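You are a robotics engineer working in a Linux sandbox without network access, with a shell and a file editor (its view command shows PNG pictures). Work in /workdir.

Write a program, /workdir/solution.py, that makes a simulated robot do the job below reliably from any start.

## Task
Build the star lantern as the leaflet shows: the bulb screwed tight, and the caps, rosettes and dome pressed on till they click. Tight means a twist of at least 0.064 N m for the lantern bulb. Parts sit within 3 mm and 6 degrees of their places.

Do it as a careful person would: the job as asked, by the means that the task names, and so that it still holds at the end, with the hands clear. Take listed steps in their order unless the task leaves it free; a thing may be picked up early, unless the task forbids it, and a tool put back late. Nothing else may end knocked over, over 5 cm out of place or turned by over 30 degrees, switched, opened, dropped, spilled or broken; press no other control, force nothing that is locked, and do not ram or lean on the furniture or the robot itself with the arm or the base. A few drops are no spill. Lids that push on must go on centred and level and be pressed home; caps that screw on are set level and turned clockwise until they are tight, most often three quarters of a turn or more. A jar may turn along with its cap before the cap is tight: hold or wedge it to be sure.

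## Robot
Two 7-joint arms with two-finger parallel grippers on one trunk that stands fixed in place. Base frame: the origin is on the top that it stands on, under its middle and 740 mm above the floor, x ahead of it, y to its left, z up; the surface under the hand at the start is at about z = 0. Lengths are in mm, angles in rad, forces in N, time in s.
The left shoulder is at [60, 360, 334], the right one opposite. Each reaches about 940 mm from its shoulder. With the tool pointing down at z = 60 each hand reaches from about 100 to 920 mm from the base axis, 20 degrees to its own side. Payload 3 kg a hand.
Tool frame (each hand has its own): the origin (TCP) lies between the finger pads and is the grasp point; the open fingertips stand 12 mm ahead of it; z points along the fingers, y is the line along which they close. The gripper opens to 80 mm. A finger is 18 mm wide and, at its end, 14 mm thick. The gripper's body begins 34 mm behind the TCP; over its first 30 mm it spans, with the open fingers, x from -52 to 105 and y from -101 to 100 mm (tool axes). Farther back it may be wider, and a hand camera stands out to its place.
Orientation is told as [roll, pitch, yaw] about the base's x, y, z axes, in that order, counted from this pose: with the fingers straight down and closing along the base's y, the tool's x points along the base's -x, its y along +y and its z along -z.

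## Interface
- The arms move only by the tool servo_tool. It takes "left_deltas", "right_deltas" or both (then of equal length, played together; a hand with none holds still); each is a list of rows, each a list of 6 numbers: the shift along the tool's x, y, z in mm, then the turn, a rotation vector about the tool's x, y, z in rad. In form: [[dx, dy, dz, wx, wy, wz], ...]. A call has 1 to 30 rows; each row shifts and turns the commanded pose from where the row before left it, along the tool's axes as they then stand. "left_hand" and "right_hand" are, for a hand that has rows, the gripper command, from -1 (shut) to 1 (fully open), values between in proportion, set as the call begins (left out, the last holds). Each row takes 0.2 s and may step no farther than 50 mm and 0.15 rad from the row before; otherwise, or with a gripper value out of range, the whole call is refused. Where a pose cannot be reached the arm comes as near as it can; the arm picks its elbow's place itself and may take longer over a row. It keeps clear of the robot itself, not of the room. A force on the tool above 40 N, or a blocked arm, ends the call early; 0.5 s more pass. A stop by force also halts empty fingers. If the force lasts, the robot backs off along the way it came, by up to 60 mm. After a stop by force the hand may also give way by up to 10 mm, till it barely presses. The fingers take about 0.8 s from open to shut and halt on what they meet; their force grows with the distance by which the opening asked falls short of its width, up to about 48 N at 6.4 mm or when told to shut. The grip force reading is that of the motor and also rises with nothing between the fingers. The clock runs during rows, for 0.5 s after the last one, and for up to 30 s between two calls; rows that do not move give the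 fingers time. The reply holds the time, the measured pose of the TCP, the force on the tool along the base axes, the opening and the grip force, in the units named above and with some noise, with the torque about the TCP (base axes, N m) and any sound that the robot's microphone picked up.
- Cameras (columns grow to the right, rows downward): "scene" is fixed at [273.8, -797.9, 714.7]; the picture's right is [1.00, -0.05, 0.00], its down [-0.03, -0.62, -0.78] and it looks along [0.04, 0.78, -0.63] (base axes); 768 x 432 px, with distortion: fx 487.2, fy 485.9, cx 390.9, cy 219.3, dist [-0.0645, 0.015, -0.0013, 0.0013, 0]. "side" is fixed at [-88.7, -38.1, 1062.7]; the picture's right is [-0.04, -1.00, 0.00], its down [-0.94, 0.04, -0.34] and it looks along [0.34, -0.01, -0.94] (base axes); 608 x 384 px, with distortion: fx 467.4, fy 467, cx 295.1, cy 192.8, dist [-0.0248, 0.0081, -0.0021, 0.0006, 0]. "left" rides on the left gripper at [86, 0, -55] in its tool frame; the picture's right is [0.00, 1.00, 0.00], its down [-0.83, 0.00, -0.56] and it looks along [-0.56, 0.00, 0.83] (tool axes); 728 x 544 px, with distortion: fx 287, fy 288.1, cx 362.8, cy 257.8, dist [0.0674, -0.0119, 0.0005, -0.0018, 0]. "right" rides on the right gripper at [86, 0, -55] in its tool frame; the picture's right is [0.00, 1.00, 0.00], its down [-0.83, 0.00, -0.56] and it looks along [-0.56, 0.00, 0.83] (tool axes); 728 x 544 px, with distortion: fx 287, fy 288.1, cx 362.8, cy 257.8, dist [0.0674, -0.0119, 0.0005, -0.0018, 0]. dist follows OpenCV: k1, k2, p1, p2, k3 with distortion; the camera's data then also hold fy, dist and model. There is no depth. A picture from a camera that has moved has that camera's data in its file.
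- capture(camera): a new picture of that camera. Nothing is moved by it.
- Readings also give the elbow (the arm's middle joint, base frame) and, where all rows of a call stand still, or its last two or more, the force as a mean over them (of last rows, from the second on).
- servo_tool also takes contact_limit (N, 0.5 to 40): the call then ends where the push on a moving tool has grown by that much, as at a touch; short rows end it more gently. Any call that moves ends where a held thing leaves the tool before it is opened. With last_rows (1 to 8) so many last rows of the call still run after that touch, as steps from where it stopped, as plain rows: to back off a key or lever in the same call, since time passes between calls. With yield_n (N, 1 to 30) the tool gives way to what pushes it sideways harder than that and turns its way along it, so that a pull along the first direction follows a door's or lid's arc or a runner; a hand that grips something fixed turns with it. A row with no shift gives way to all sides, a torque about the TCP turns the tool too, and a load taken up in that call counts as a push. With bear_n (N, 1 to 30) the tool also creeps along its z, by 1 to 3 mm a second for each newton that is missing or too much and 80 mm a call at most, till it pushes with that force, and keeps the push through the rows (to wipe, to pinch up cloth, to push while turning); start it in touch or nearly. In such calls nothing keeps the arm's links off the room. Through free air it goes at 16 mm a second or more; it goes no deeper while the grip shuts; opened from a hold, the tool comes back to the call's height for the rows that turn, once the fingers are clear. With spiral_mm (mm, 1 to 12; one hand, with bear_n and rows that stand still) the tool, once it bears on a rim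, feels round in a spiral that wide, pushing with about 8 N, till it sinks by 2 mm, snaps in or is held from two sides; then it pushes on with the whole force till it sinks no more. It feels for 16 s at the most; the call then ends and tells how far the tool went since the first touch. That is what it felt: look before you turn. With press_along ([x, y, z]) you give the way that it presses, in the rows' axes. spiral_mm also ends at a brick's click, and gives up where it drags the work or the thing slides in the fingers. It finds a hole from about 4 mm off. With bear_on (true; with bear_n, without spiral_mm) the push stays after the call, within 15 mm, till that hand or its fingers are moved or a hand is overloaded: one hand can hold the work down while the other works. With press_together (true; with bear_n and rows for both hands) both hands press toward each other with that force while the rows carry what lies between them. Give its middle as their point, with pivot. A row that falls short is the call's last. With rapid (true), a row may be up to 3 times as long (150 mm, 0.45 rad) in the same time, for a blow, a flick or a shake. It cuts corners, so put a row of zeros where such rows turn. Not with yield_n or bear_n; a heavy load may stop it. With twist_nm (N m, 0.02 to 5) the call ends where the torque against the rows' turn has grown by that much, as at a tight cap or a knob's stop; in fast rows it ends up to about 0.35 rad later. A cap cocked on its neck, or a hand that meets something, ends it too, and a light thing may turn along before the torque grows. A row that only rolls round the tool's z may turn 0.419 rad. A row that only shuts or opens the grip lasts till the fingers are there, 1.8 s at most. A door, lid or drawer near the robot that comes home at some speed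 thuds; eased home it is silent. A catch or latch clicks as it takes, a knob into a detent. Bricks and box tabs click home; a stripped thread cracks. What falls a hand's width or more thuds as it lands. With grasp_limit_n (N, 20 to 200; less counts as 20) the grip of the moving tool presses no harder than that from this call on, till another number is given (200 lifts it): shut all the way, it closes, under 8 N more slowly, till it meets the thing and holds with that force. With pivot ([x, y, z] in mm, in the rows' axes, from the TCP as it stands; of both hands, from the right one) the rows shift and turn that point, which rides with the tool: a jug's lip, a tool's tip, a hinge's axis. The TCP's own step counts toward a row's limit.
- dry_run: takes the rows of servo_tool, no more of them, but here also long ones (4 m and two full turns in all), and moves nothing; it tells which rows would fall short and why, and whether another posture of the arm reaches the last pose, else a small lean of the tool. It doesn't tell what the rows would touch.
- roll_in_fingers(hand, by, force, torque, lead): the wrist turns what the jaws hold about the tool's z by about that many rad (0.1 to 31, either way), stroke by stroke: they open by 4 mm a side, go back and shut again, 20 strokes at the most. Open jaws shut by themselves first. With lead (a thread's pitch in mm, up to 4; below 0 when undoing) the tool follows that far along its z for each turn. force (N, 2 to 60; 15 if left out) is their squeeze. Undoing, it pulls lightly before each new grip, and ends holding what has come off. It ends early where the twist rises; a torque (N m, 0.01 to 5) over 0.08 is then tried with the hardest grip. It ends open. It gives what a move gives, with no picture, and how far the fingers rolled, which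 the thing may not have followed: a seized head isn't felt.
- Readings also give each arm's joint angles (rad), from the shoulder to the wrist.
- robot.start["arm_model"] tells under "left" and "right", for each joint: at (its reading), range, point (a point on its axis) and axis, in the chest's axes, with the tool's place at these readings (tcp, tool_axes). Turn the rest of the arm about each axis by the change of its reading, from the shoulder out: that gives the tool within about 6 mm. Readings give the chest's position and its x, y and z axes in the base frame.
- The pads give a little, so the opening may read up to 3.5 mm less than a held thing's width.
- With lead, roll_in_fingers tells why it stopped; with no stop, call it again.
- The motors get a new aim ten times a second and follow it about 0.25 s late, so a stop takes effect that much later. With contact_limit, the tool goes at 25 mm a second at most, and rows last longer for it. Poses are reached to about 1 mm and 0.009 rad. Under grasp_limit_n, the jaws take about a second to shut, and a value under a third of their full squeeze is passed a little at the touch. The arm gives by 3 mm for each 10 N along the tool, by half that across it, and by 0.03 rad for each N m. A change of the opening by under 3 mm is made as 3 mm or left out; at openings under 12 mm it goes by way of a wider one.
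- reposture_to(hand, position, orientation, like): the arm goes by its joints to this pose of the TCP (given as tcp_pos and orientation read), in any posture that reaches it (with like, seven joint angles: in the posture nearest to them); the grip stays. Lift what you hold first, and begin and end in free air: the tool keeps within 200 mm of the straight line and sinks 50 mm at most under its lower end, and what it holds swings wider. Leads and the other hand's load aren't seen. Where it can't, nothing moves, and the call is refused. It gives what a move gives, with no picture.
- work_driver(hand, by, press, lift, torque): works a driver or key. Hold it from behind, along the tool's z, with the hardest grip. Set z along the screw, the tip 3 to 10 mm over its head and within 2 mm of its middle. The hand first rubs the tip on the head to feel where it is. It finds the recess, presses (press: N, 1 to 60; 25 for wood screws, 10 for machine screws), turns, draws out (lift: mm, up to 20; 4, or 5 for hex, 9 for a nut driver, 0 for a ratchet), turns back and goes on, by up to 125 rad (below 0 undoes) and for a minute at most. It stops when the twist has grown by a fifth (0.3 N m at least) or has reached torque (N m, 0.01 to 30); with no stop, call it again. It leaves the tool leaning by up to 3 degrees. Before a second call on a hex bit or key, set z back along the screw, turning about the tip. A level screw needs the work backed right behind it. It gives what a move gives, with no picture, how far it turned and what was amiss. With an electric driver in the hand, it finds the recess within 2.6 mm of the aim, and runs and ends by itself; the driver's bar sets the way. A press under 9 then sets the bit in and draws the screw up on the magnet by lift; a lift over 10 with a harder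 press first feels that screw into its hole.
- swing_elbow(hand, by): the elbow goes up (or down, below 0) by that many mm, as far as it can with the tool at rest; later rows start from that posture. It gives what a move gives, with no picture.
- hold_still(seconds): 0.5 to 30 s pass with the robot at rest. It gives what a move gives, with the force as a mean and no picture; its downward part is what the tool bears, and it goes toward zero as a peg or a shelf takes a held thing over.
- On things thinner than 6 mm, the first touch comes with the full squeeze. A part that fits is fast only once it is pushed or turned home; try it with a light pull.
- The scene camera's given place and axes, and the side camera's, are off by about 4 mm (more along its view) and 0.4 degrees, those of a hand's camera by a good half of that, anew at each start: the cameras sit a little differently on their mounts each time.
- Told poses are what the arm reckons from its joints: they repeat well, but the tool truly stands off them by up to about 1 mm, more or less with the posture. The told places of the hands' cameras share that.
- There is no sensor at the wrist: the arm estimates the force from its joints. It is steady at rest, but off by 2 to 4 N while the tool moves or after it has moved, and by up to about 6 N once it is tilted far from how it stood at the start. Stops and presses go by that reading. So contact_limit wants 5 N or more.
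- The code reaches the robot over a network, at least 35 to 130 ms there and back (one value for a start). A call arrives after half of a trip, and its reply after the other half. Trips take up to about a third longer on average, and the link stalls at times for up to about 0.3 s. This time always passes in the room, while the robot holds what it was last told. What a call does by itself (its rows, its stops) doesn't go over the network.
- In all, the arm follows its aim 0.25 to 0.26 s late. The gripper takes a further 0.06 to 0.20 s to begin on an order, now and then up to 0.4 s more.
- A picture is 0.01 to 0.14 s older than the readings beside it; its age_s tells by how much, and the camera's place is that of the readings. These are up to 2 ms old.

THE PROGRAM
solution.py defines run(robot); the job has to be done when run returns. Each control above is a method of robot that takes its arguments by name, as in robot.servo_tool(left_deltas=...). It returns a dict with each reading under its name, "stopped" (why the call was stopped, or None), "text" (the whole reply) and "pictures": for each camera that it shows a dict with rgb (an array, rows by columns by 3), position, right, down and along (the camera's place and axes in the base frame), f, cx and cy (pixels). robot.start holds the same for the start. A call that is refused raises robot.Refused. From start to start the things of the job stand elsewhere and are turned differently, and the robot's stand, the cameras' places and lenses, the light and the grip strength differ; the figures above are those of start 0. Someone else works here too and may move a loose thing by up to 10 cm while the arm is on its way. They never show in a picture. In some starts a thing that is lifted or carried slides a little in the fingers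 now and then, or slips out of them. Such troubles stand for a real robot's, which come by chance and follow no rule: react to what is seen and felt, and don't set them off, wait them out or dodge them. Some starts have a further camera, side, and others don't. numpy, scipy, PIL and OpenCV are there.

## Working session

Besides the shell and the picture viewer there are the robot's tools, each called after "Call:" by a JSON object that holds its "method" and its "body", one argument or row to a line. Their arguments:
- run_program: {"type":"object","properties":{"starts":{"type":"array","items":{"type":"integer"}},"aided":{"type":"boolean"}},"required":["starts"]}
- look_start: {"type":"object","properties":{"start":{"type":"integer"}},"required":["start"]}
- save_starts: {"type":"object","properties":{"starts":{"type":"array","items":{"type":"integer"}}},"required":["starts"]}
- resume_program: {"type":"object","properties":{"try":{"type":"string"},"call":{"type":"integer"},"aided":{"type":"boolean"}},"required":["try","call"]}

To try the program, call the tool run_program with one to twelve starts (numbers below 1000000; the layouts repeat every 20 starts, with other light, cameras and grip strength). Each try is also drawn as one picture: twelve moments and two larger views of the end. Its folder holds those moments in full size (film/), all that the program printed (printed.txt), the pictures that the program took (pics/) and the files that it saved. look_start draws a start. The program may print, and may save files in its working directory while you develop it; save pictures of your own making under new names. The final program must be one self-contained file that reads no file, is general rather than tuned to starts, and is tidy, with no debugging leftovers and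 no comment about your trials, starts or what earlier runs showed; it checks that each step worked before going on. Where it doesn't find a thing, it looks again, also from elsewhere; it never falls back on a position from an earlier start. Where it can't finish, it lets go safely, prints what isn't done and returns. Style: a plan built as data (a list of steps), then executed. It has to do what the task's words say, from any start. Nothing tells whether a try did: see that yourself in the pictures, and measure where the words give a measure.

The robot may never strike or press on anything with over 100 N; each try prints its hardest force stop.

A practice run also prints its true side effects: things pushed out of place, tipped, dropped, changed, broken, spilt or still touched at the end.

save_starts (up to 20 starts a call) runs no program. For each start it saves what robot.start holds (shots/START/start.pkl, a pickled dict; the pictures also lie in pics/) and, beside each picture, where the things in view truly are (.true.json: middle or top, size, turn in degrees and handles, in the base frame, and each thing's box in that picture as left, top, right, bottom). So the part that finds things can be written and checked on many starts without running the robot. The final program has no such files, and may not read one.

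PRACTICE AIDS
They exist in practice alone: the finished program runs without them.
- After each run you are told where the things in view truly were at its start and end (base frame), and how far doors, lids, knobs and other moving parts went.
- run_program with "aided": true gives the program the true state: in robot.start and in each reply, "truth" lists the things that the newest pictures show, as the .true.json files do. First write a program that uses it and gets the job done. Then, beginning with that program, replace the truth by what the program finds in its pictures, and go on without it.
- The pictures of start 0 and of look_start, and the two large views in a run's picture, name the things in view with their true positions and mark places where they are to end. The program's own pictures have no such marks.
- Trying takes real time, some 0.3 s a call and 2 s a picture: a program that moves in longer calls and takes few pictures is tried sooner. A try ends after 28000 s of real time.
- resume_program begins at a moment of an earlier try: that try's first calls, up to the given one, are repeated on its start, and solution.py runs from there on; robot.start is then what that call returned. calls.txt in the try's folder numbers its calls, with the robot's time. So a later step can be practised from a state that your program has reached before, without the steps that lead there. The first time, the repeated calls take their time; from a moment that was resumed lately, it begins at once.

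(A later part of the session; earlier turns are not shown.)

```bash
cd /workdir && wc -l dev/*.py && cat mk.sh && cat dev/core.py
```

```text
  232 dev/arm.py
   59 dev/ba_frame.py
   66 dev/ba_parts.py
  328 dev/core.py
  317 dev/core_v0.py
   77 dev/dbg.py
    6 dev/ed.py
   80 dev/ef.py
   33 dev/exp1.py
   13 dev/exp1run.py
   47 dev/exp2run.py
  128 dev/find.py
  449 dev/job.py
   18 dev/off.py
    6 dev/rs.py
   23 dev/x3.py
   43 dev/x4.py
    8 dev/x5.py
 1933 total
#!/bin/bash
# mk.sh [final|extra.py]
cd /workdir
if [ "$1" = final ]; then cat dev/core.py dev/find.py dev/arm.py dev/job.py > solution.py; else cat dev/core.py dev/find.py dev/arm.py dev/job.py dev/dbg.py $1 > solution.py; fi
python3 -m py_compile solution.py && wc -l solution.py
"""Builds the star lantern with two arms and their hand cameras.

Lengths are in mm and angles in rad. A pose is a 4 x 4 matrix. An aim is where a
hand is sent: (x, y, z, yaw, lean), lean being a turn about the line along which
the fingers close that lifts the camera's side of the hand.
"""
from collections import namedtuple

import cv2
import numpy as np
from numpy.linalg import inv, norm
from scipy.spatial.transform import Rotation

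TURN = 2 * np.pi


class Setback(Exception):
    """An attempt went wrong and may be made again."""


# --------------------------------------------------------------------------- geometry

def make_pose(place=(0, 0, 0), turn=(0, 0, 0)):
    pose = np.eye(4)
    pose[:3, :3] = Rotation.from_rotvec(turn).as_matrix()
    pose[:3, 3] = place
    return pose


def upright(x, y, z, yaw=0.0):
    return make_pose((x, y, z), (0, 0, yaw))


def aim_pose(aim):
    return upright(*aim[:4]) @ make_pose(turn=(0, aim[4] + np.pi, 0))


def aim_of(pose, yaw_near):
    yaw = yaw_near + wrap(np.arctan2(-pose[0, 1], pose[1, 1]) - yaw_near)
    return np.r_[pose[:3, 3], yaw, np.arctan2(pose[2, 0], -pose[2, 2])]


def raised(aim, by):
    return aim + (0, 0, by, 0, 0)


def line(start, goal, stride=40, swing=.13):
    """Aims in even steps from behind start up to goal."""
    count = int(max(norm(goal[:3] - start[:3]) / stride, norm(goal[3:] - start[3:]) / swing)) + 1
    return list(np.linspace(start, goal, count + 1)[1:])


def apply(pose, points):
    return points @ pose[:3, :3].T + pose[:3, 3]


def yaw_of(pose):
    return np.arctan2(pose[1, 0], pose[0, 0])


def wrap(angle, period=TURN):
    return (angle + period / 2) % period - period / 2


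def polar(radius, angle):
    return np.stack([radius * np.cos(angle), radius * np.sin(angle)], -1)


def lathe(profile, at=(0, 0), sides=24):
    angles = np.arange(sides) * TURN / sides
    return np.vstack([np.c_[polar(r, angles) + at, np.full(sides, z)] for r, z in profile])


def prism(corners, bottom, top):
    return np.array([[x, y, z] for z in (bottom, top) for x, y in corners], float)


def block(xs, ys, zs):
    return prism([(x, y) for x in xs for y in ys], *zs)


def hoop(section, pieces):
    return [np.array([[*polar(r, TURN * (k + end) / pieces), z] for r, z in section for end in (0, 1)])
            for k in range(pieces)]


# --------------------------------------------------------------------------- shapes
# A shape is a list of convex solids, each (corner points, paint).

BARE, FLOOR, BRASS, WHITE, GREEN, RED, ORANGE, YELLOW, BLUE, PURPLE, TABLE, TRAY, UNSEEN = range(13)

# Weights of red, green and blue under which a paint stands out from what lies around it.
PAINT_KEYS = {BRASS: (1, 0, -1), WHITE: (2, -2, 0), GREEN: (-1, 1, 0), RED: (1, -.5, -.5),
              ORANGE: (1, 0, -1), YELLOW: (.5, .5, -1), BLUE: (-1, 0, 1), PURPLE: (.3, -1, .7)}

# Hue (degrees), saturation and value between which a paint is seen.
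PAINT_RANGES = {BRASS: ((29, 62), (.48, 1), (.1, 1)), YELLOW: ((31, 62), (.55, 1), (.15, 1)),
                RED: ((-20, 10), (.5, 1), (.08, 1)), ORANGE: ((11, 30), (.6, 1), (.12, 1)),
                GREEN: ((105, 165), (.52, 1), (.05, 1)), BLUE: ((205, 243), (.5, 1), (.1, 1)),
                PURPLE: ((248, 300), (.38, 1), (.1, 1)), TABLE: ((100, 175), (.14, .5), (.12, 1))}

TABLE_TINT = np.array([.77, 1, .84])

TRAY_Z, RIM_Z, FLOOR_Z = 4.0, 14.0, 14.5
STAR_RADIUS, TALL_PEG_RADIUS, SHORT_PEG_RADIUS = 115.5, 57.9, 85.9
LEAFLET_WIDTH = 400


def frame_shape():
    """The frame about its middle, with x toward the hanging loop."""
    solids = [(lathe([(120, FLOOR_Z)], sides=40), FLOOR), (lathe([(12, FLOOR_Z), (12, 27)]), UNSEEN)]
    brass = hoop([(118.8, FLOOR_Z), (124.4, 20.7), (125.8, 20), (125.8, 10.7)], 60)
    brass += hoop([(20.1, FLOOR_Z), (20.1, 22.7), (21.3, 22.7), (23.6, 20.4), (23.6, FLOOR_Z)], 24)
    for k in range(5):
        first, last = polar(STAR_RADIUS, k * TURN / 5), polar(STAR_RADIUS, (k + 2) * TURN / 5)
        across = (first + last) / norm(first + last)
        knots = np.linspace(first, last, 6)
        section = ((1.3, FLOOR_Z), (1.3, 18.4), (.4, 21))
        brass += [np.array([[*(end + side * half * across), z] for end in knots[j:j + 2]
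                            for side in (1, -1) for half, z in section]) for j in range(5)]
        for radius, angle, top in ((TALL_PEG_RADIUS, k, 43), (SHORT_PEG_RADIUS, k + .5, 24.9)):
            brass.append(lathe([(2.8, FLOOR_Z), (2.8, top - 2.3), (1.6, top)],
                               polar(radius, angle * TURN / 5), 12))
    return solids + [(points, BRASS) for points in brass]


def point_shape(paint):
    """A star point about the foot of its hole, with x toward its tip."""
    return [(prism([(48.7, 0), (-19.5, 22.8), (-19.5, -22.8)], 0, 6.9), paint),
            (lathe([(10.1, 6.9), (10.1, 20.1)]), paint)]


def rosette_shape():
    """A rosette about the middle of its foot, with x toward a lobe."""
    lobe = ((0, 0), (17.7, -1), (20, -.28), (20.7, 0), (20, .28), (17.7, 1))
    lobes = [prism([polar(r, (k + share / 2) * TURN / 10) for r, share in lobe], 0, 16) for k in range(10)]
    return [(points, GREEN) for points in lobes] + [(lathe([(6.9, 16), (6.4, 18.2)]), BRASS)]


def finger_shape(opening):
    """What the hand hides from its own camera, in the tool frame."""
    solids = [block((-20, 22), (-100, 100), (-70, -35))]
    for side in (1, -1):
        solids.append(block((-10.5, 10.5), side * (opening / 2 + np.array([-1.5, 16])), (-11, 13)))
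        solids.append(np.array([(x, side * (opening / 2 + y), z) for x in (-12, 12)
                                for y, z in ((0, -10), (17, 0), (0, -40), (29, -30), (29, -40))]))
    return [(points, UNSEEN) for points in solids]


def placed(shape, pose):
    return [(apply(pose, points), paint) for points, paint in shape]


FRAME = frame_shape()
LOOP = [(points + (132.5, 0, 0), BRASS) for points in hoop([(7.5, 12), (7.5, 14), (10.5, 14), (10.5, 12)], 12)]
POST = [(block((-100, 80), (-55, 55), (0, 1000)), UNSEEN)]
CAP_SHAPE = [(lathe([(7.8, 0), (7.8, 12.9), (6.9, 15), (3, 17)]), BRASS)]
BULB_SHAPE = [(lathe([(11.4, 13.4), (12.6, 15.2), (12.6, 30.4), (10, 35.7)]), WHITE)]
DOME_SHAPE = [(lathe(profile, sides=36), paint) for profile, paint in (
    ([(27.6, 0), (27.6, 1.5)], BRASS), ([(27, 2.5), (27, 45)], WHITE), ([(27.8, 45), (27.8, 46.5)], BRASS),
    ([(26.4, 46.5), (22.5, 50.4), (15, 52.5), (5, 53.5)], WHITE))]


# --------------------------------------------------------------------------- pictures
# A map shows the table from above with a cell for each mm, and is indexed [y, x].

MAP_CORNER, MAP_SIZE = np.array([0, -850]), (850, 1700)


def cell_of(places):
    cells = np.clip(np.round(places[..., :2] - MAP_CORNER), 0, np.subtract(MAP_SIZE, 1)).astype(int)
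    return cells[..., 1], cells[..., 0]


def disc(radius):
    return cv2.getStructuringElement(cv2.MORPH_ELLIPSE, (2 * radius + 1,) * 2)


class View:
    """An undistorted picture with its camera's pose and the solids that hide parts of it."""

    def __init__(self, picture, mount, hidden=(), gains=(1, 1, 1)):
        self.focal = np.array([picture["f"], picture.get("fy", picture["f"])])
        self.centre = np.array([picture["cx"], picture["cy"]])
        height, width = picture["rgb"].shape[:2]
        self.lens = lens = np.eye(3)
        lens[[0, 1], [0, 1]], lens[:2, 2] = self.focal, self.centre
        bend = np.array(picture.get("dist", np.zeros(5)), float)
        cols, rows = cv2.initUndistortRectifyMap(lens, bend, None, lens, (width, height), cv2.CV_32FC1)
        straight = cv2.remap(picture["rgb"] * np.float32(gains), cols, rows, cv2.INTER_CUBIC)
        self.rgb = cv2.GaussianBlur(straight.clip(0, 255), (0, 0), .7)
        self.valid = (cols > 3) & (cols < width - 4) & (rows > 3) & (rows < height - 4)
        axes = np.transpose([picture["right"], picture["down"], picture["along"]])
        self.told = make_pose(picture["position"], Rotation.from_matrix(axes).as_rotvec())
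        self.pose = self.told @ mount
        self.hidden = list(hidden)

    def pixels(self, seen):
        """Pixels of points given in the camera's frame."""
        return seen[:, :2] / np.maximum(seen[:, 2:], 1e-3) * self.focal + self.centre

    def shows(self, paint):
        """Where the picture has the colour of a paint."""
        red, green, blue = cv2.split(self.rgb)
        hue, saturation, value = cv2.split(cv2.cvtColor(self.rgb / 255, cv2.COLOR_RGB2HSV))
        if paint == WHITE:
            return (saturation < .33) & (value > .3) & (red > .96 * green) & (red > .97 * blue)
        if paint == TRAY:
            return ~self.shows(TABLE) & ((value < .2) | (value < .6) & (saturation < .4) & (blue > red))
        low, high = np.transpose(PAINT_RANGES[paint])
        return cv2.inRange(cv2.merge([(hue + 30) % 360 - 30, saturation, value]), low, high) > 0

    def from_above(self, mask, z):
        """A mask of the picture laid on the map, taking all that it shows to be at height z."""
        plane = (inv(self.pose) @ upright(*MAP_CORNER, z))[:3, [0, 1, 3]]
        flags = cv2.INTER_LINEAR | cv2.WARP_INVERSE_MAP
        return cv2.warpPerspective(mask.astype(np.uint8) * 255, self.lens @ plane, MAP_SIZE, flags=flags) > 127

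    def paint(self, solids):
        """Draws solids, the lowest first. Returns the paint at each pixel and each solid's outline."""
        solids = list(solids)
        order = sorted(range(len(solids)), key=lambda k: solids[k][0][:, 2].max())
        solids += self.hidden
        order += range(len(order), len(solids))
        canvas, outlines, to_camera = np.zeros(self.valid.shape, np.uint8), {}, inv(self.pose)
        for k in order:
            seen = apply(to_camera, solids[k][0])
            if seen[:, 2].min() > 10:
                corners = self.pixels(seen)
                outlines[k] = cv2.convexHull(corners.astype(np.float32), returnPoints=False)[:, 0]
                cv2.fillConvexPoly(canvas, np.round(corners[outlines[k]] * 16).astype(np.int32), solids[k][1], 8, 4)
        canvas[~self.valid] = UNSEEN
        return canvas, outlines


def read_at(image, pixels, method=cv2.INTER_LINEAR, outside=0):
    pixels = pixels.astype(np.float32)
    return cv2.remap(image, pixels[..., 0], pixels[..., 1], method, borderValue=outside)


def outline_samples(view, shape, pose, others, spacing=4):
    """Points of the shape's visible outline: their place on the shape, pixel, outward normal and paint."""
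    canvas, outlines = view.paint(placed(shape, pose) + list(others))
    to_camera, rows = inv(view.pose) @ pose, [np.zeros((0, 6))]
    for k, (points, paint) in enumerate(shape):
        if k in outlines and paint in PAINT_KEYS:
            corners = points[np.r_[outlines[k], outlines[k][0]]]
            sides = np.diff(view.pixels(apply(to_camera, corners)), axis=0)
            lengths = norm(sides, axis=1) + 1e-9
            ends = np.r_[0, np.cumsum(lengths)]
            stations = np.arange(spacing / 2, ends[-1], max(spacing, ends[-1] / 400))
            side = np.searchsorted(ends, stations) - 1
            spots = np.transpose([np.interp(stations, ends, axis) for axis in corners.T])
            normals = sides[side, ::-1] * (1, -1) / lengths[side, None]
            rows.append(np.c_[spots, normals, np.full(len(side), paint)])
    rows = np.vstack(rows)
    spots, normals, paints = rows[:, :3], rows[:, 3:5], rows[:, 5].astype(int)
    pixels = view.pixels(apply(to_camera, spots))
    if len(rows):
        probes = pixels[:, None] + normals[:, None] * np.array([-.8, 1.8, 3])[:, None]
        drawn = read_at(canvas, probes, cv2.INTER_NEAREST, UNSEEN)
        inside, beyond = drawn[:, 0], drawn[:, 1:]
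        plain = (beyond == BARE) | (beyond == FLOOR) & (paints != WHITE)[:, None]
        keep = (inside == paints) & (plain | np.isin(beyond, (GREEN, WHITE)) & (paints == BRASS)[:, None]).all(1)
        spots, pixels, normals, paints = spots[keep], pixels[keep], normals[keep], paints[keep]
    return spots, pixels, normals, paints


def edge_offsets(view, pixels, normals, paints, reach):
    """How far outward of each sample its paint ends in the picture (pixels), and where that was found."""
    steps = np.arange(-reach - 1, reach + 1.01, .5)
    colours = read_at(view.rgb, pixels[:, None] + normals[:, None] * steps[:, None])
    light = colours.sum(2) + 45
    key = (colours * np.array([PAINT_KEYS[paint] for paint in paints])[:, None]).sum(2) / light
    key += (paints == WHITE)[:, None] * np.log(light) / 3
    fall, steps = key[:, :-2] - key[:, 2:], steps[1:-1]
    score = fall.clip(0) * norm(colours[:, :-2] - colours[:, 2:], axis=2)
    peak = np.argmax((score * np.exp(-.5 * (steps / reach) ** 2))[:, 1:-1], 1) + 1
    each = np.arange(len(peak))
    before, at, after = score[each, peak - 1], score[each, peak], score[each, peak + 1]
    found = (at >= before) & (at >= after) & (fall[each, peak] > .012)
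    return steps[peak] + .25 * (before - after) / np.minimum(before - 2 * at + after, -1e-9), found


Fit = namedtuple("Fit", "pose mount matched share")


def fit(views, shape, pose, slack, others=(), reaches=(9, 6, 4, 3, 3), mount_slack=np.zeros(6)):
    """Moves a shape until its outline lies on the edges in the pictures.

    slack tells how far the shape may be off along and about its own axes, and mount_slack
    the same for the camera on its hand. Returns the pose, the camera's correction, and the
    number and share of outline samples that lie on an edge.
    """
    slack = np.maximum(np.r_[slack, mount_slack], 1e-6)
    mount, moved, matched, total = inv(views[0].told) @ views[0].pose, np.zeros(12), 0, 0
    for reach in reaches:
        slopes, misses, total = [np.zeros((0, 12))], [np.zeros(0)], 0
        for view in views:
            spots, pixels, normals, paints = outline_samples(view, shape, pose, others)
            total += len(spots)
            if len(spots):
                offsets, found = edge_offsets(view, pixels, normals, paints, reach)
                to_camera = inv(view.pose) @ pose
                seen, gain = apply(to_camera, spots), normals * view.focal
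                pull = np.c_[gain, -(gain * seen[:, :2]).sum(1) / seen[:, 2]] / seen[:, 2:]
                own = pull @ to_camera[:3, :3]
                slopes.append(np.c_[own, np.cross(spots, own), -pull, -np.cross(seen, pull)][found] * slack)
                misses.append(offsets[found])
        slopes, misses, step = np.vstack(slopes), np.concatenate(misses), np.zeros(12)
        for softness in (reach, reach / 2, reach / 4, reach / 4):
            weighted = slopes.T * (.5 / (1 + ((misses - slopes @ step) / softness) ** 2))
            step = np.linalg.solve(weighted @ slopes + np.eye(12), weighted @ misses - moved)
        matched = int((np.abs(misses - slopes @ step) < 1.5).sum())
        moved, step = moved + step, step * slack
        pose, mount = pose @ make_pose(step[:3], step[3:6]), mount @ make_pose(step[6:9], step[9:])
        for view in views:
            view.pose = view.told @ mount
    return Fit(pose, mount, matched, matched / max(total, 1))


def coverage(view, shape, pose, paint, others=()):
    """The share of the shape's visible paint that has its colour in the picture, and its area (pixels)."""
    others = [(points, UNSEEN if other == paint else other) for points, other in others]
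    drawn = view.paint(placed(shape, pose) + others)[0] == paint
    return (view.shows(paint) & drawn).sum() / max(drawn.sum(), 1), drawn.sum()
```

```bash
cd /workdir && cat dev/find.py
```

```text
# --------------------------------------------------------------------------- parts

# width: across the grip. tips, top: heights of the gripping fingertips and of the part's top
# over its foot. turns: in how many even turns it fits its seat. squeeze: the grip's force in N.
Part = namedtuple("Part", "name shape paint width tips top turns squeeze")

BULB = Part("bulb", BULB_SHAPE, WHITE, 25, 14, 37.8, 20, 20)
CAP = Part("cap", CAP_SHAPE, BRASS, 15.6, 3.5, 17, 20, 50)
ROSETTE = Part("rosette", rosette_shape(), GREEN, 40, 8.5, 20, 10, 40)
DOME = Part("dome", DOME_SHAPE, WHITE, 55, 32.3, 54.6, 20, 30)
POINTS = [Part(name + " point", point_shape(paint), paint, 20, 8.5, 20, 1, 35) for name, paint in
          (("red", RED), ("yellow", YELLOW), ("blue", BLUE), ("orange", ORANGE), ("purple", PURPLE))]
PARTS = [DOME, *POINTS, ROSETTE, BULB, CAP]
BULB_LEAD, BULB_TORQUE = 2, .08


# --------------------------------------------------------------------------- finding things

FRAME_SLACK = (5, 5, 1, .003, .003, .05)
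WIDE_REACHES = (14, 9, 6, 4, 3, 3)


def fit_frame(views, pose, others=()):
    """The frame's pose if it lies near the given one, else None."""
    found = fit(views, FRAME, upright(*pose[:2, 3], 0, yaw_of(pose)), FRAME_SLACK, others, WIDE_REACHES)
    return found.pose if found.share > .6 and found.matched > 150 else None


def find_frame(view, others=()):
    """Finds the frame by its ring and its star. Any of the five tips may come out as the loop's."""
    brass = view.from_above(view.shows(BRASS), 19).astype(np.float32)
    offsets = np.arange(-64, 65) * 2
    ring = (np.abs(np.hypot(*np.meshgrid(offsets, offsets)) - 122.5) < 4).astype(np.float32)
    score = cv2.filter2D(cv2.blur(brass, (3, 3))[::2, ::2], -1, ring / ring.sum(), borderType=cv2.BORDER_CONSTANT)
    centre = np.array(cv2.minMaxLoc(score)[3]) * 2 + MAP_CORNER
    tips = np.arange(5) * TURN / 5
    ribs = np.linspace(polar(STAR_RADIUS, tips), polar(STAR_RADIUS, tips + 2 * TURN / 5), 80).reshape(-1, 2)
    ribs, brass = np.c_[ribs, np.zeros(len(ribs))], cv2.blur(brass, (5, 5))
    poses = [upright(*centre, 0, yaw) for yaw in np.linspace(0, TURN / 5, 72)]
    return fit_frame([view], max(poses, key=lambda pose: brass[cell_of(apply(pose, ribs))].sum()), others)


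def turn_to_loop(views, pose):
    """Turns the frame's pose to the tip that has the hanging loop. None if no view shows it clearly."""
    poses = [pose @ upright(0, 0, 0, k * TURN / 5) for k in range(5)]
    shares = np.zeros(5)
    for k, turned in enumerate(poses):
        seen = np.array([coverage(view, LOOP, turned, BRASS, placed(FRAME, pose)) for view in views])
        shares[k] = (seen[:, 0] * seen[:, 1]).sum() / (seen[:, 1].sum() + 30)
    second, best = np.sort(shares)[-2:]
    return poses[np.argmax(shares)] if best > max(.15, 2.5 * second) else None


def find_leaflet(views, frame):
    """The standing leaflet as a flight of blocks, found by its white lower edge behind the frame."""
    edge = np.zeros(MAP_SIZE[::-1], bool)
    for view in views:
        free = view.paint(placed(FRAME, frame))[0] == BARE
        paper, table = (view.from_above(view.shows(paint) & free, 0) for paint in (WHITE, TABLE))
        edge |= np.roll(paper, -2, 1) & np.roll(paper, -5, 1) & np.roll(table, 3, 1) & np.roll(table, 7, 1)
    spots = np.argwhere(edge)[:, ::-1] + MAP_CORNER - frame[:2, 3]
    spots = spots[(spots[:, 0] > 100) & (spots[:, 0] < 330) & (np.abs(spots[:, 1]) < 400)]
    lines = [(np.histogram(spots @ polar(1, yaw), 90, (60, 420))[0], yaw) for yaw in np.arange(-.5, .5, .01)]
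    counts, yaw = max(lines, key=lambda found: found[0].max())
    if counts.max() < 100:
        return []
    distance = 62 + 4 * np.argmax(counts)
    along = spots[np.abs(spots @ polar(1, yaw) - distance) < 4] @ polar(1, yaw + TURN / 4)
    first, last = np.quantile(along, (.01, .99))
    spare = 15 + max(0, LEAFLET_WIDTH - (last - first))
    steps = [(block((distance + 12 * k, distance + 240), (first - spare, last + spare), (0, 20 * (k + 1))), UNSEEN)
             for k in range(13)]
    return placed(steps, upright(*frame[:2, 3], 0, yaw))


class Ground:
    """Maps of what a view shows of the table: where it is bare, and how high the trays make it."""

    def __init__(self, view, scenery):
        free = view.paint(scenery)[0] == BARE
        self.seen = cv2.erode(view.from_above(view.paint([])[0] == BARE, TRAY_Z).astype(np.uint8), disc(30)) > 0
        self.bare = view.from_above(view.shows(TABLE) & free, 0)
        dark = view.from_above(view.shows(TRAY) & free, RIM_Z / 2).astype(np.uint8)
        trays = np.zeros_like(dark)
        for outline in cv2.findContours(cv2.morphologyEx(dark, cv2.MORPH_OPEN, disc(5)),
                                        cv2.RETR_EXTERNAL, cv2.CHAIN_APPROX_SIMPLE)[0]:
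            if cv2.contourArea(outline) > 10000:
                cv2.fillConvexPoly(trays, cv2.convexHull(outline), 1)
        self.trays = trays > 0
        self.table = np.zeros_like(trays)
        patches = cv2.morphologyEx(self.bare.astype(np.uint8), cv2.MORPH_OPEN, disc(10))
        if patches.any():
            cv2.fillConvexPoly(self.table, cv2.convexHull(cv2.findNonZero(patches)), 1)
        self.heights = (trays * RIM_Z - cv2.erode(trays, disc(10)) * (RIM_Z - TRAY_Z)).astype(np.float32)


def blobs(mask, least, most):
    """The places (x, y) in each patch of a map's mask whose area lies between least and most."""
    mask = cv2.morphologyEx(mask.astype(np.uint8), cv2.MORPH_OPEN, disc(2))
    for outline in cv2.findContours(mask, cv2.RETR_EXTERNAL, cv2.CHAIN_APPROX_NONE)[0]:
        if least < cv2.contourArea(outline) < most:
            moments = cv2.moments(outline)
            yield np.array([moments["m10"], moments["m01"]]) / moments["m00"] + MAP_CORNER, outline[:, 0] + MAP_CORNER


def find_parts(view, ground, scenery):
    """The loose parts in a view from above, as (part, pose)."""
    found, others = [], list(scenery)
    support = cv2.dilate((ground.bare | ground.trays).astype(np.uint8), disc(2))
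    for part in PARTS:
        outline = np.vstack([points for points, _ in part.shape])[:, :2].astype(np.float32)
        area = cv2.contourArea(cv2.convexHull(outline))
        mask = view.shows(part.paint) & (view.paint(others)[0] == BARE)
        for middle, rim in blobs(view.from_above(mask, TRAY_Z + .6 * part.top), .5 * area, 2.5 * area):
            around = rim + 10 * (rim - middle) / norm(rim - middle, axis=1, keepdims=True)
            if support[cell_of(around)].mean() < .5 or not ground.table[cell_of(rim)].all():
                continue
            tip = rim[np.argmax(norm(rim - middle, axis=1))] - middle
            yaw = np.arctan2(tip[1], tip[0]) + (np.array([0, .21, -.21]) if part is ROSETTE else np.zeros(1))
            z = TRAY_Z * ground.trays[cell_of(middle)]
            best = max((fit([view], part.shape, upright(*middle, z, each), (8, 8, 0, 0, 0, .2), others) for each in yaw),
                       key=lambda each: each.matched)
            if best.share > .4 and coverage(view, part.shape, best.pose, part.paint, others)[0] > .6:
                found.append((part, best.pose))
                others += placed(part.shape, best.pose)
    return found
```

```bash
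cd /workdir && cat dev/arm.py
```

```text
# --------------------------------------------------------------------------- clearance

def filled(xs, ys, zs, step):
    axes = [np.linspace(low, high, int(abs(high - low) / step) + 2) for low, high in (xs, ys, zs)]
    return np.stack(np.meshgrid(*axes), -1).reshape(-1, 3)


HAND_POINTS = np.vstack([filled((-23, 31), (-102, 102), (-95, -34), 8), filled((-53, -23), (-32, 32), (-100, -36), 8),
                         filled((31, 106), (-25, 25), (-85, -36), 8), filled((-62, 62), (-62, 62), (-320, -100), 30)])
FINGER_POINTS = np.vstack([filled((-9, 9), (0, 14), (0, 12), 4), filled((-10, 10), (0, 21), (-12, 0), 5),
                           filled((-12, 12), (0, 29), (-34, -12), 6)])


def hand_points(opening, load=None):
    """Points that fill the hand and what it holds, in the tool frame."""
    finger = FINGER_POINTS + (0, opening / 2, 0)
    points = [HAND_POINTS, finger, finger * (1, -1, 1)]
    if load:
        points += [corners for corners, _ in placed(load.part.shape, load.pose)]
        points.append(apply(load.pose, lathe([(6, 0)], sides=6)))
    return np.vstack(points)


def tip_drop(lean):
    """How far the lowest corner of the fingers lies under the TCP."""
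    return 12 * np.cos(lean) + 9 * abs(np.sin(lean))


class Obstacles:
    """A map of heights that the hand has to stay above."""
    MARGINS = (2, 5, 9)

    def __init__(self, ground, solids):
        heights = ground.heights.copy()
        for points, _ in sorted(solids, key=lambda solid: solid[0][:, 2].max()):
            outline = cv2.convexHull(np.round(points[:, :2] - MAP_CORNER).astype(np.int32))
            cv2.fillConvexPoly(heights, outline, float(points[:, 2].max()))
        self.widened = [cv2.dilate(heights, disc(margin)) for margin in self.MARGINS]

    def margin(self, points, aims, headroom=1):
        """The sideways room (mm) that the points keep at all the aims; 0 if they touch something."""
        places = np.vstack([apply(aim_pose(aim), points) for aim in aims])
        cells, z = cell_of(places), places[:, 2] - headroom
        return max([0] + [margin for margin, heights in zip(self.MARGINS, self.widened) if (z > heights[cells]).all()])


# --------------------------------------------------------------------------- arms

Load = namedtuple("Load", "part pose")
STILL = [[0.0] * 6]


class Arm:
    """One arm with its gripper and camera."""

    def __init__(self, robot, side):
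        model = robot.start["arm_model"][side]
        self.robot, self.side, self.sign = robot, side, 1 if side == "left" else -1
        self.shoulder = np.add(model["point"][1], robot.start["chest position"])
        self.yaw_range = np.sort(np.multiply(model["range"][6], self.sign)) + (.35, -.35)
        self.mount, self.gains, self.calibrated = np.eye(4), np.ones(3), False
        self.load, self.clicks = None, 0
        self.read(robot.start)
        self.sent = self.pose.copy()

    def read(self, reply):
        side = self.side
        self.pose = make_pose(reply[side + "_tcp_pos"])
        self.pose[:3, :3] = Rotation.from_euler("xyz", reply[side + "_orientation"]).as_matrix() * (-1, 1, -1)
        self.opening, self.push = reply[side + "_gripper_width"], reply[side + "_ft_force"][2]
        heard = [text for text in reply["text"].splitlines() if text.startswith("heard")]
        self.clicks += any("snap" in text or "click" in text for text in heard)
        return reply

    @property
    def aim(self):
        """Where the hand was last sent."""
        return self.aim_for(self.sent)

    @property
    def z(self):
        return self.pose[2, 3]

    # What the arm can reach

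    def azimuth(self, place):
        return np.arctan2(place[1] - self.shoulder[1], place[0] - self.shoulder[0])

    def aim_for(self, pose):
        """The aim for a pose of the tool, with the yaw that the wrist can take."""
        return aim_of(pose, self.azimuth(pose[:2, 3]) + self.yaw_range.mean())

    def twist(self, aim):
        return aim[3] - self.azimuth(aim)

    def stretch(self, aim):
        """About how far the wrist is from the shoulder. The elbow folds no closer than 213 mm."""
        back = -aim_pose(aim)[:3, 2]
        inward = np.r_[-polar(1, self.azimuth(aim)), 0]
        inward -= back * (back @ inward)
        return norm(aim[:3] + 210 * back + 88 * inward / norm(inward) - self.shoulder)

    def may_reach(self, aim):
        return self.yaw_range[0] < self.twist(aim) < self.yaw_range[1] and self.stretch(aim) > 205

    def outward(self, aim):
        """The aim, moved away from the arm's foot until the elbow has room."""
        aim = aim.copy()
        while self.stretch(aim) < 232:
            aim[:2] += polar(5, self.azimuth(aim))
        return aim

    def reaches(self, *ways):
        """Whether the robot expects to get along these ways, one after the other."""
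        aims = [aim for way in ways for aim in way[::-1][::-(-len(way) * len(ways) // 28)][::-1]]
        try:
            reply = self.robot.dry_run(**{self.side + "_deltas": self.rows(aims)})
        except self.robot.Refused:
            return False
        return "every row is in reach" in reply["text"]

    # Moving

    def rows(self, aims):
        """Rows that lead through the aims, rounded as the robot takes them."""
        rows, pose = [], self.sent
        for aim in aims:
            step = inv(pose) @ aim_pose(aim)
            shift, turn = step[:3, 3].round(1), Rotation.from_matrix(step[:3, :3]).as_rotvec().round(3)
            rows.append([*shift.tolist(), *turn.tolist()])
            pose = pose @ make_pose(shift, turn)
        return rows

    def servo(self, rows, opening=None, **options):
        options[self.side + "_deltas"] = rows
        if opening is not None:
            options[self.side + "_hand"] = float(np.clip(opening / 40 - 1, -1, 1))
        for row in rows:
            self.sent = self.sent @ make_pose(row[:3], row[3:])
        reply = self.read(self.robot.servo_tool(**options))
        return reply["stopped"] or ("out of reach" if "out of reach" in reply["text"] else None)

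    def catch_up(self):
        """Corrects the reckoned command by the measured pose: large differences fully, small ones in part."""
        shift = self.pose[:3, 3] - self.sent[:3, 3]
        turn = Rotation.from_matrix(self.sent[:3, :3].T @ self.pose[:3, :3]).as_rotvec()
        self.sent = self.sent @ make_pose(turn=turn * (1 if norm(turn) > .012 else .25))
        self.sent[:3, 3] += shift * np.where(np.abs(shift) > 1.5, 1, .25)

    def move(self, aims, stride=45, **options):
        """Moves through the aims in straight lines. Returns why it was stopped, or None."""
        aims = [step for start, goal in zip([self.aim, *aims], aims) for step in line(start, goal, stride, .135)]
        rows, stopped = self.rows(aims) + STILL, None
        while rows and not stopped:
            stopped, rows = self.servo(rows[:30], **options), rows[30:]
        self.catch_up()
        return stopped

    def go(self, aims, **options):
        """Moves through free air, and makes sure that the hand and its load arrive."""
        stopped = self.move(aims, **options)
        if not stopped and norm(self.aim[:3] - aims[-1][:3]) > 1.5:
            stopped = self.move(aims[-1:], **options)
        self.check_load()
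        if stopped or norm(self.aim[:3] - aims[-1][:3]) > 4:
            raise Setback("the %s hand didn't get where it was sent" % self.side)

    def lower(self, z, limit=8, stride=2.5):
        """Goes straight down to z or till something is touched. Returns how far above z the hand stopped."""
        if self.move([raised(self.aim, z - self.aim[2])], stride, contact_limit=limit):
            self.sent[2, 3] = self.z
        self.check_load()
        return self.z - z

    def press(self, force, lowest):
        """Pushes down in short steps till a click, the force or the lowest height, then eases off."""
        clicks, most, stopped = self.clicks, self.push + force, None
        while not stopped and self.clicks == clicks and self.push < most and lowest < self.z < self.aim[2] + 16:
            stopped = self.servo(self.rows([raised(self.aim, -1.5)]) + STILL)
        if stopped:
            self.sent = self.pose.copy()
        else:
            self.move([raised(self.aim, self.z - self.aim[2])])

    def wiggle(self, force=10):
        """Bears down while the load is rocked about its axis and moved in a small circle."""
        pivot = upright(*(self.pose @ self.load.pose)[:3, 3])
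        turns = [upright(*polar(.7, k * TURN / 6), 0, np.sin(k * TURN / 8) * (.02 + k / 400)) for k in range(24)]
        aims = [self.aim_for(pivot @ turn @ inv(pivot) @ self.sent) for turn in turns] + [self.aim]
        self.servo(STILL * 2 + self.rows(aims), bear_n=force, press_along=(-self.pose[2, :3]).tolist())
        self.catch_up()
        self.check_load()

    def roll(self, angle, torque):
        """Turns what stands between the fingers along its thread. True if the twist reached the torque."""
        reply = self.read(self.robot.roll_in_fingers(hand=self.side, by=angle, force=10, torque=torque,
                                                     lead=float(np.sign(angle)) * BULB_LEAD))
        self.sent = self.pose.copy()
        return "torque asked for" in reply["text"]

    # Fingers and camera

    def open(self, opening):
        self.load = None
        self.servo(STILL * 3, opening)
        self.catch_up()

    def shut(self, squeeze):
        self.servo(STILL * 7, 0, grasp_limit_n=squeeze)
        self.catch_up()

    def check_load(self):
        if self.load and self.opening < self.load.part.width - 5:
            name, self.load = self.load.part.name, None
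            raise Setback("the %s left the fingers" % name)

    def carried(self):
        return placed(self.load.part.shape, self.pose @ self.load.pose) if self.load else []

    def look(self):
        picture = self.robot.capture(camera=self.side)["pictures"][self.side]
        return View(picture, self.mount, placed(finger_shape(self.opening), self.pose), self.gains)

    def balance_colours(self):
        """Takes the camera's colour cast out by the table's colour."""
        view = self.look()
        table = view.rgb[view.shows(TABLE)]
        if len(table) > 10000:
            tint = np.median(table, 0)
            self.gains *= TABLE_TINT * tint[1] / tint
```

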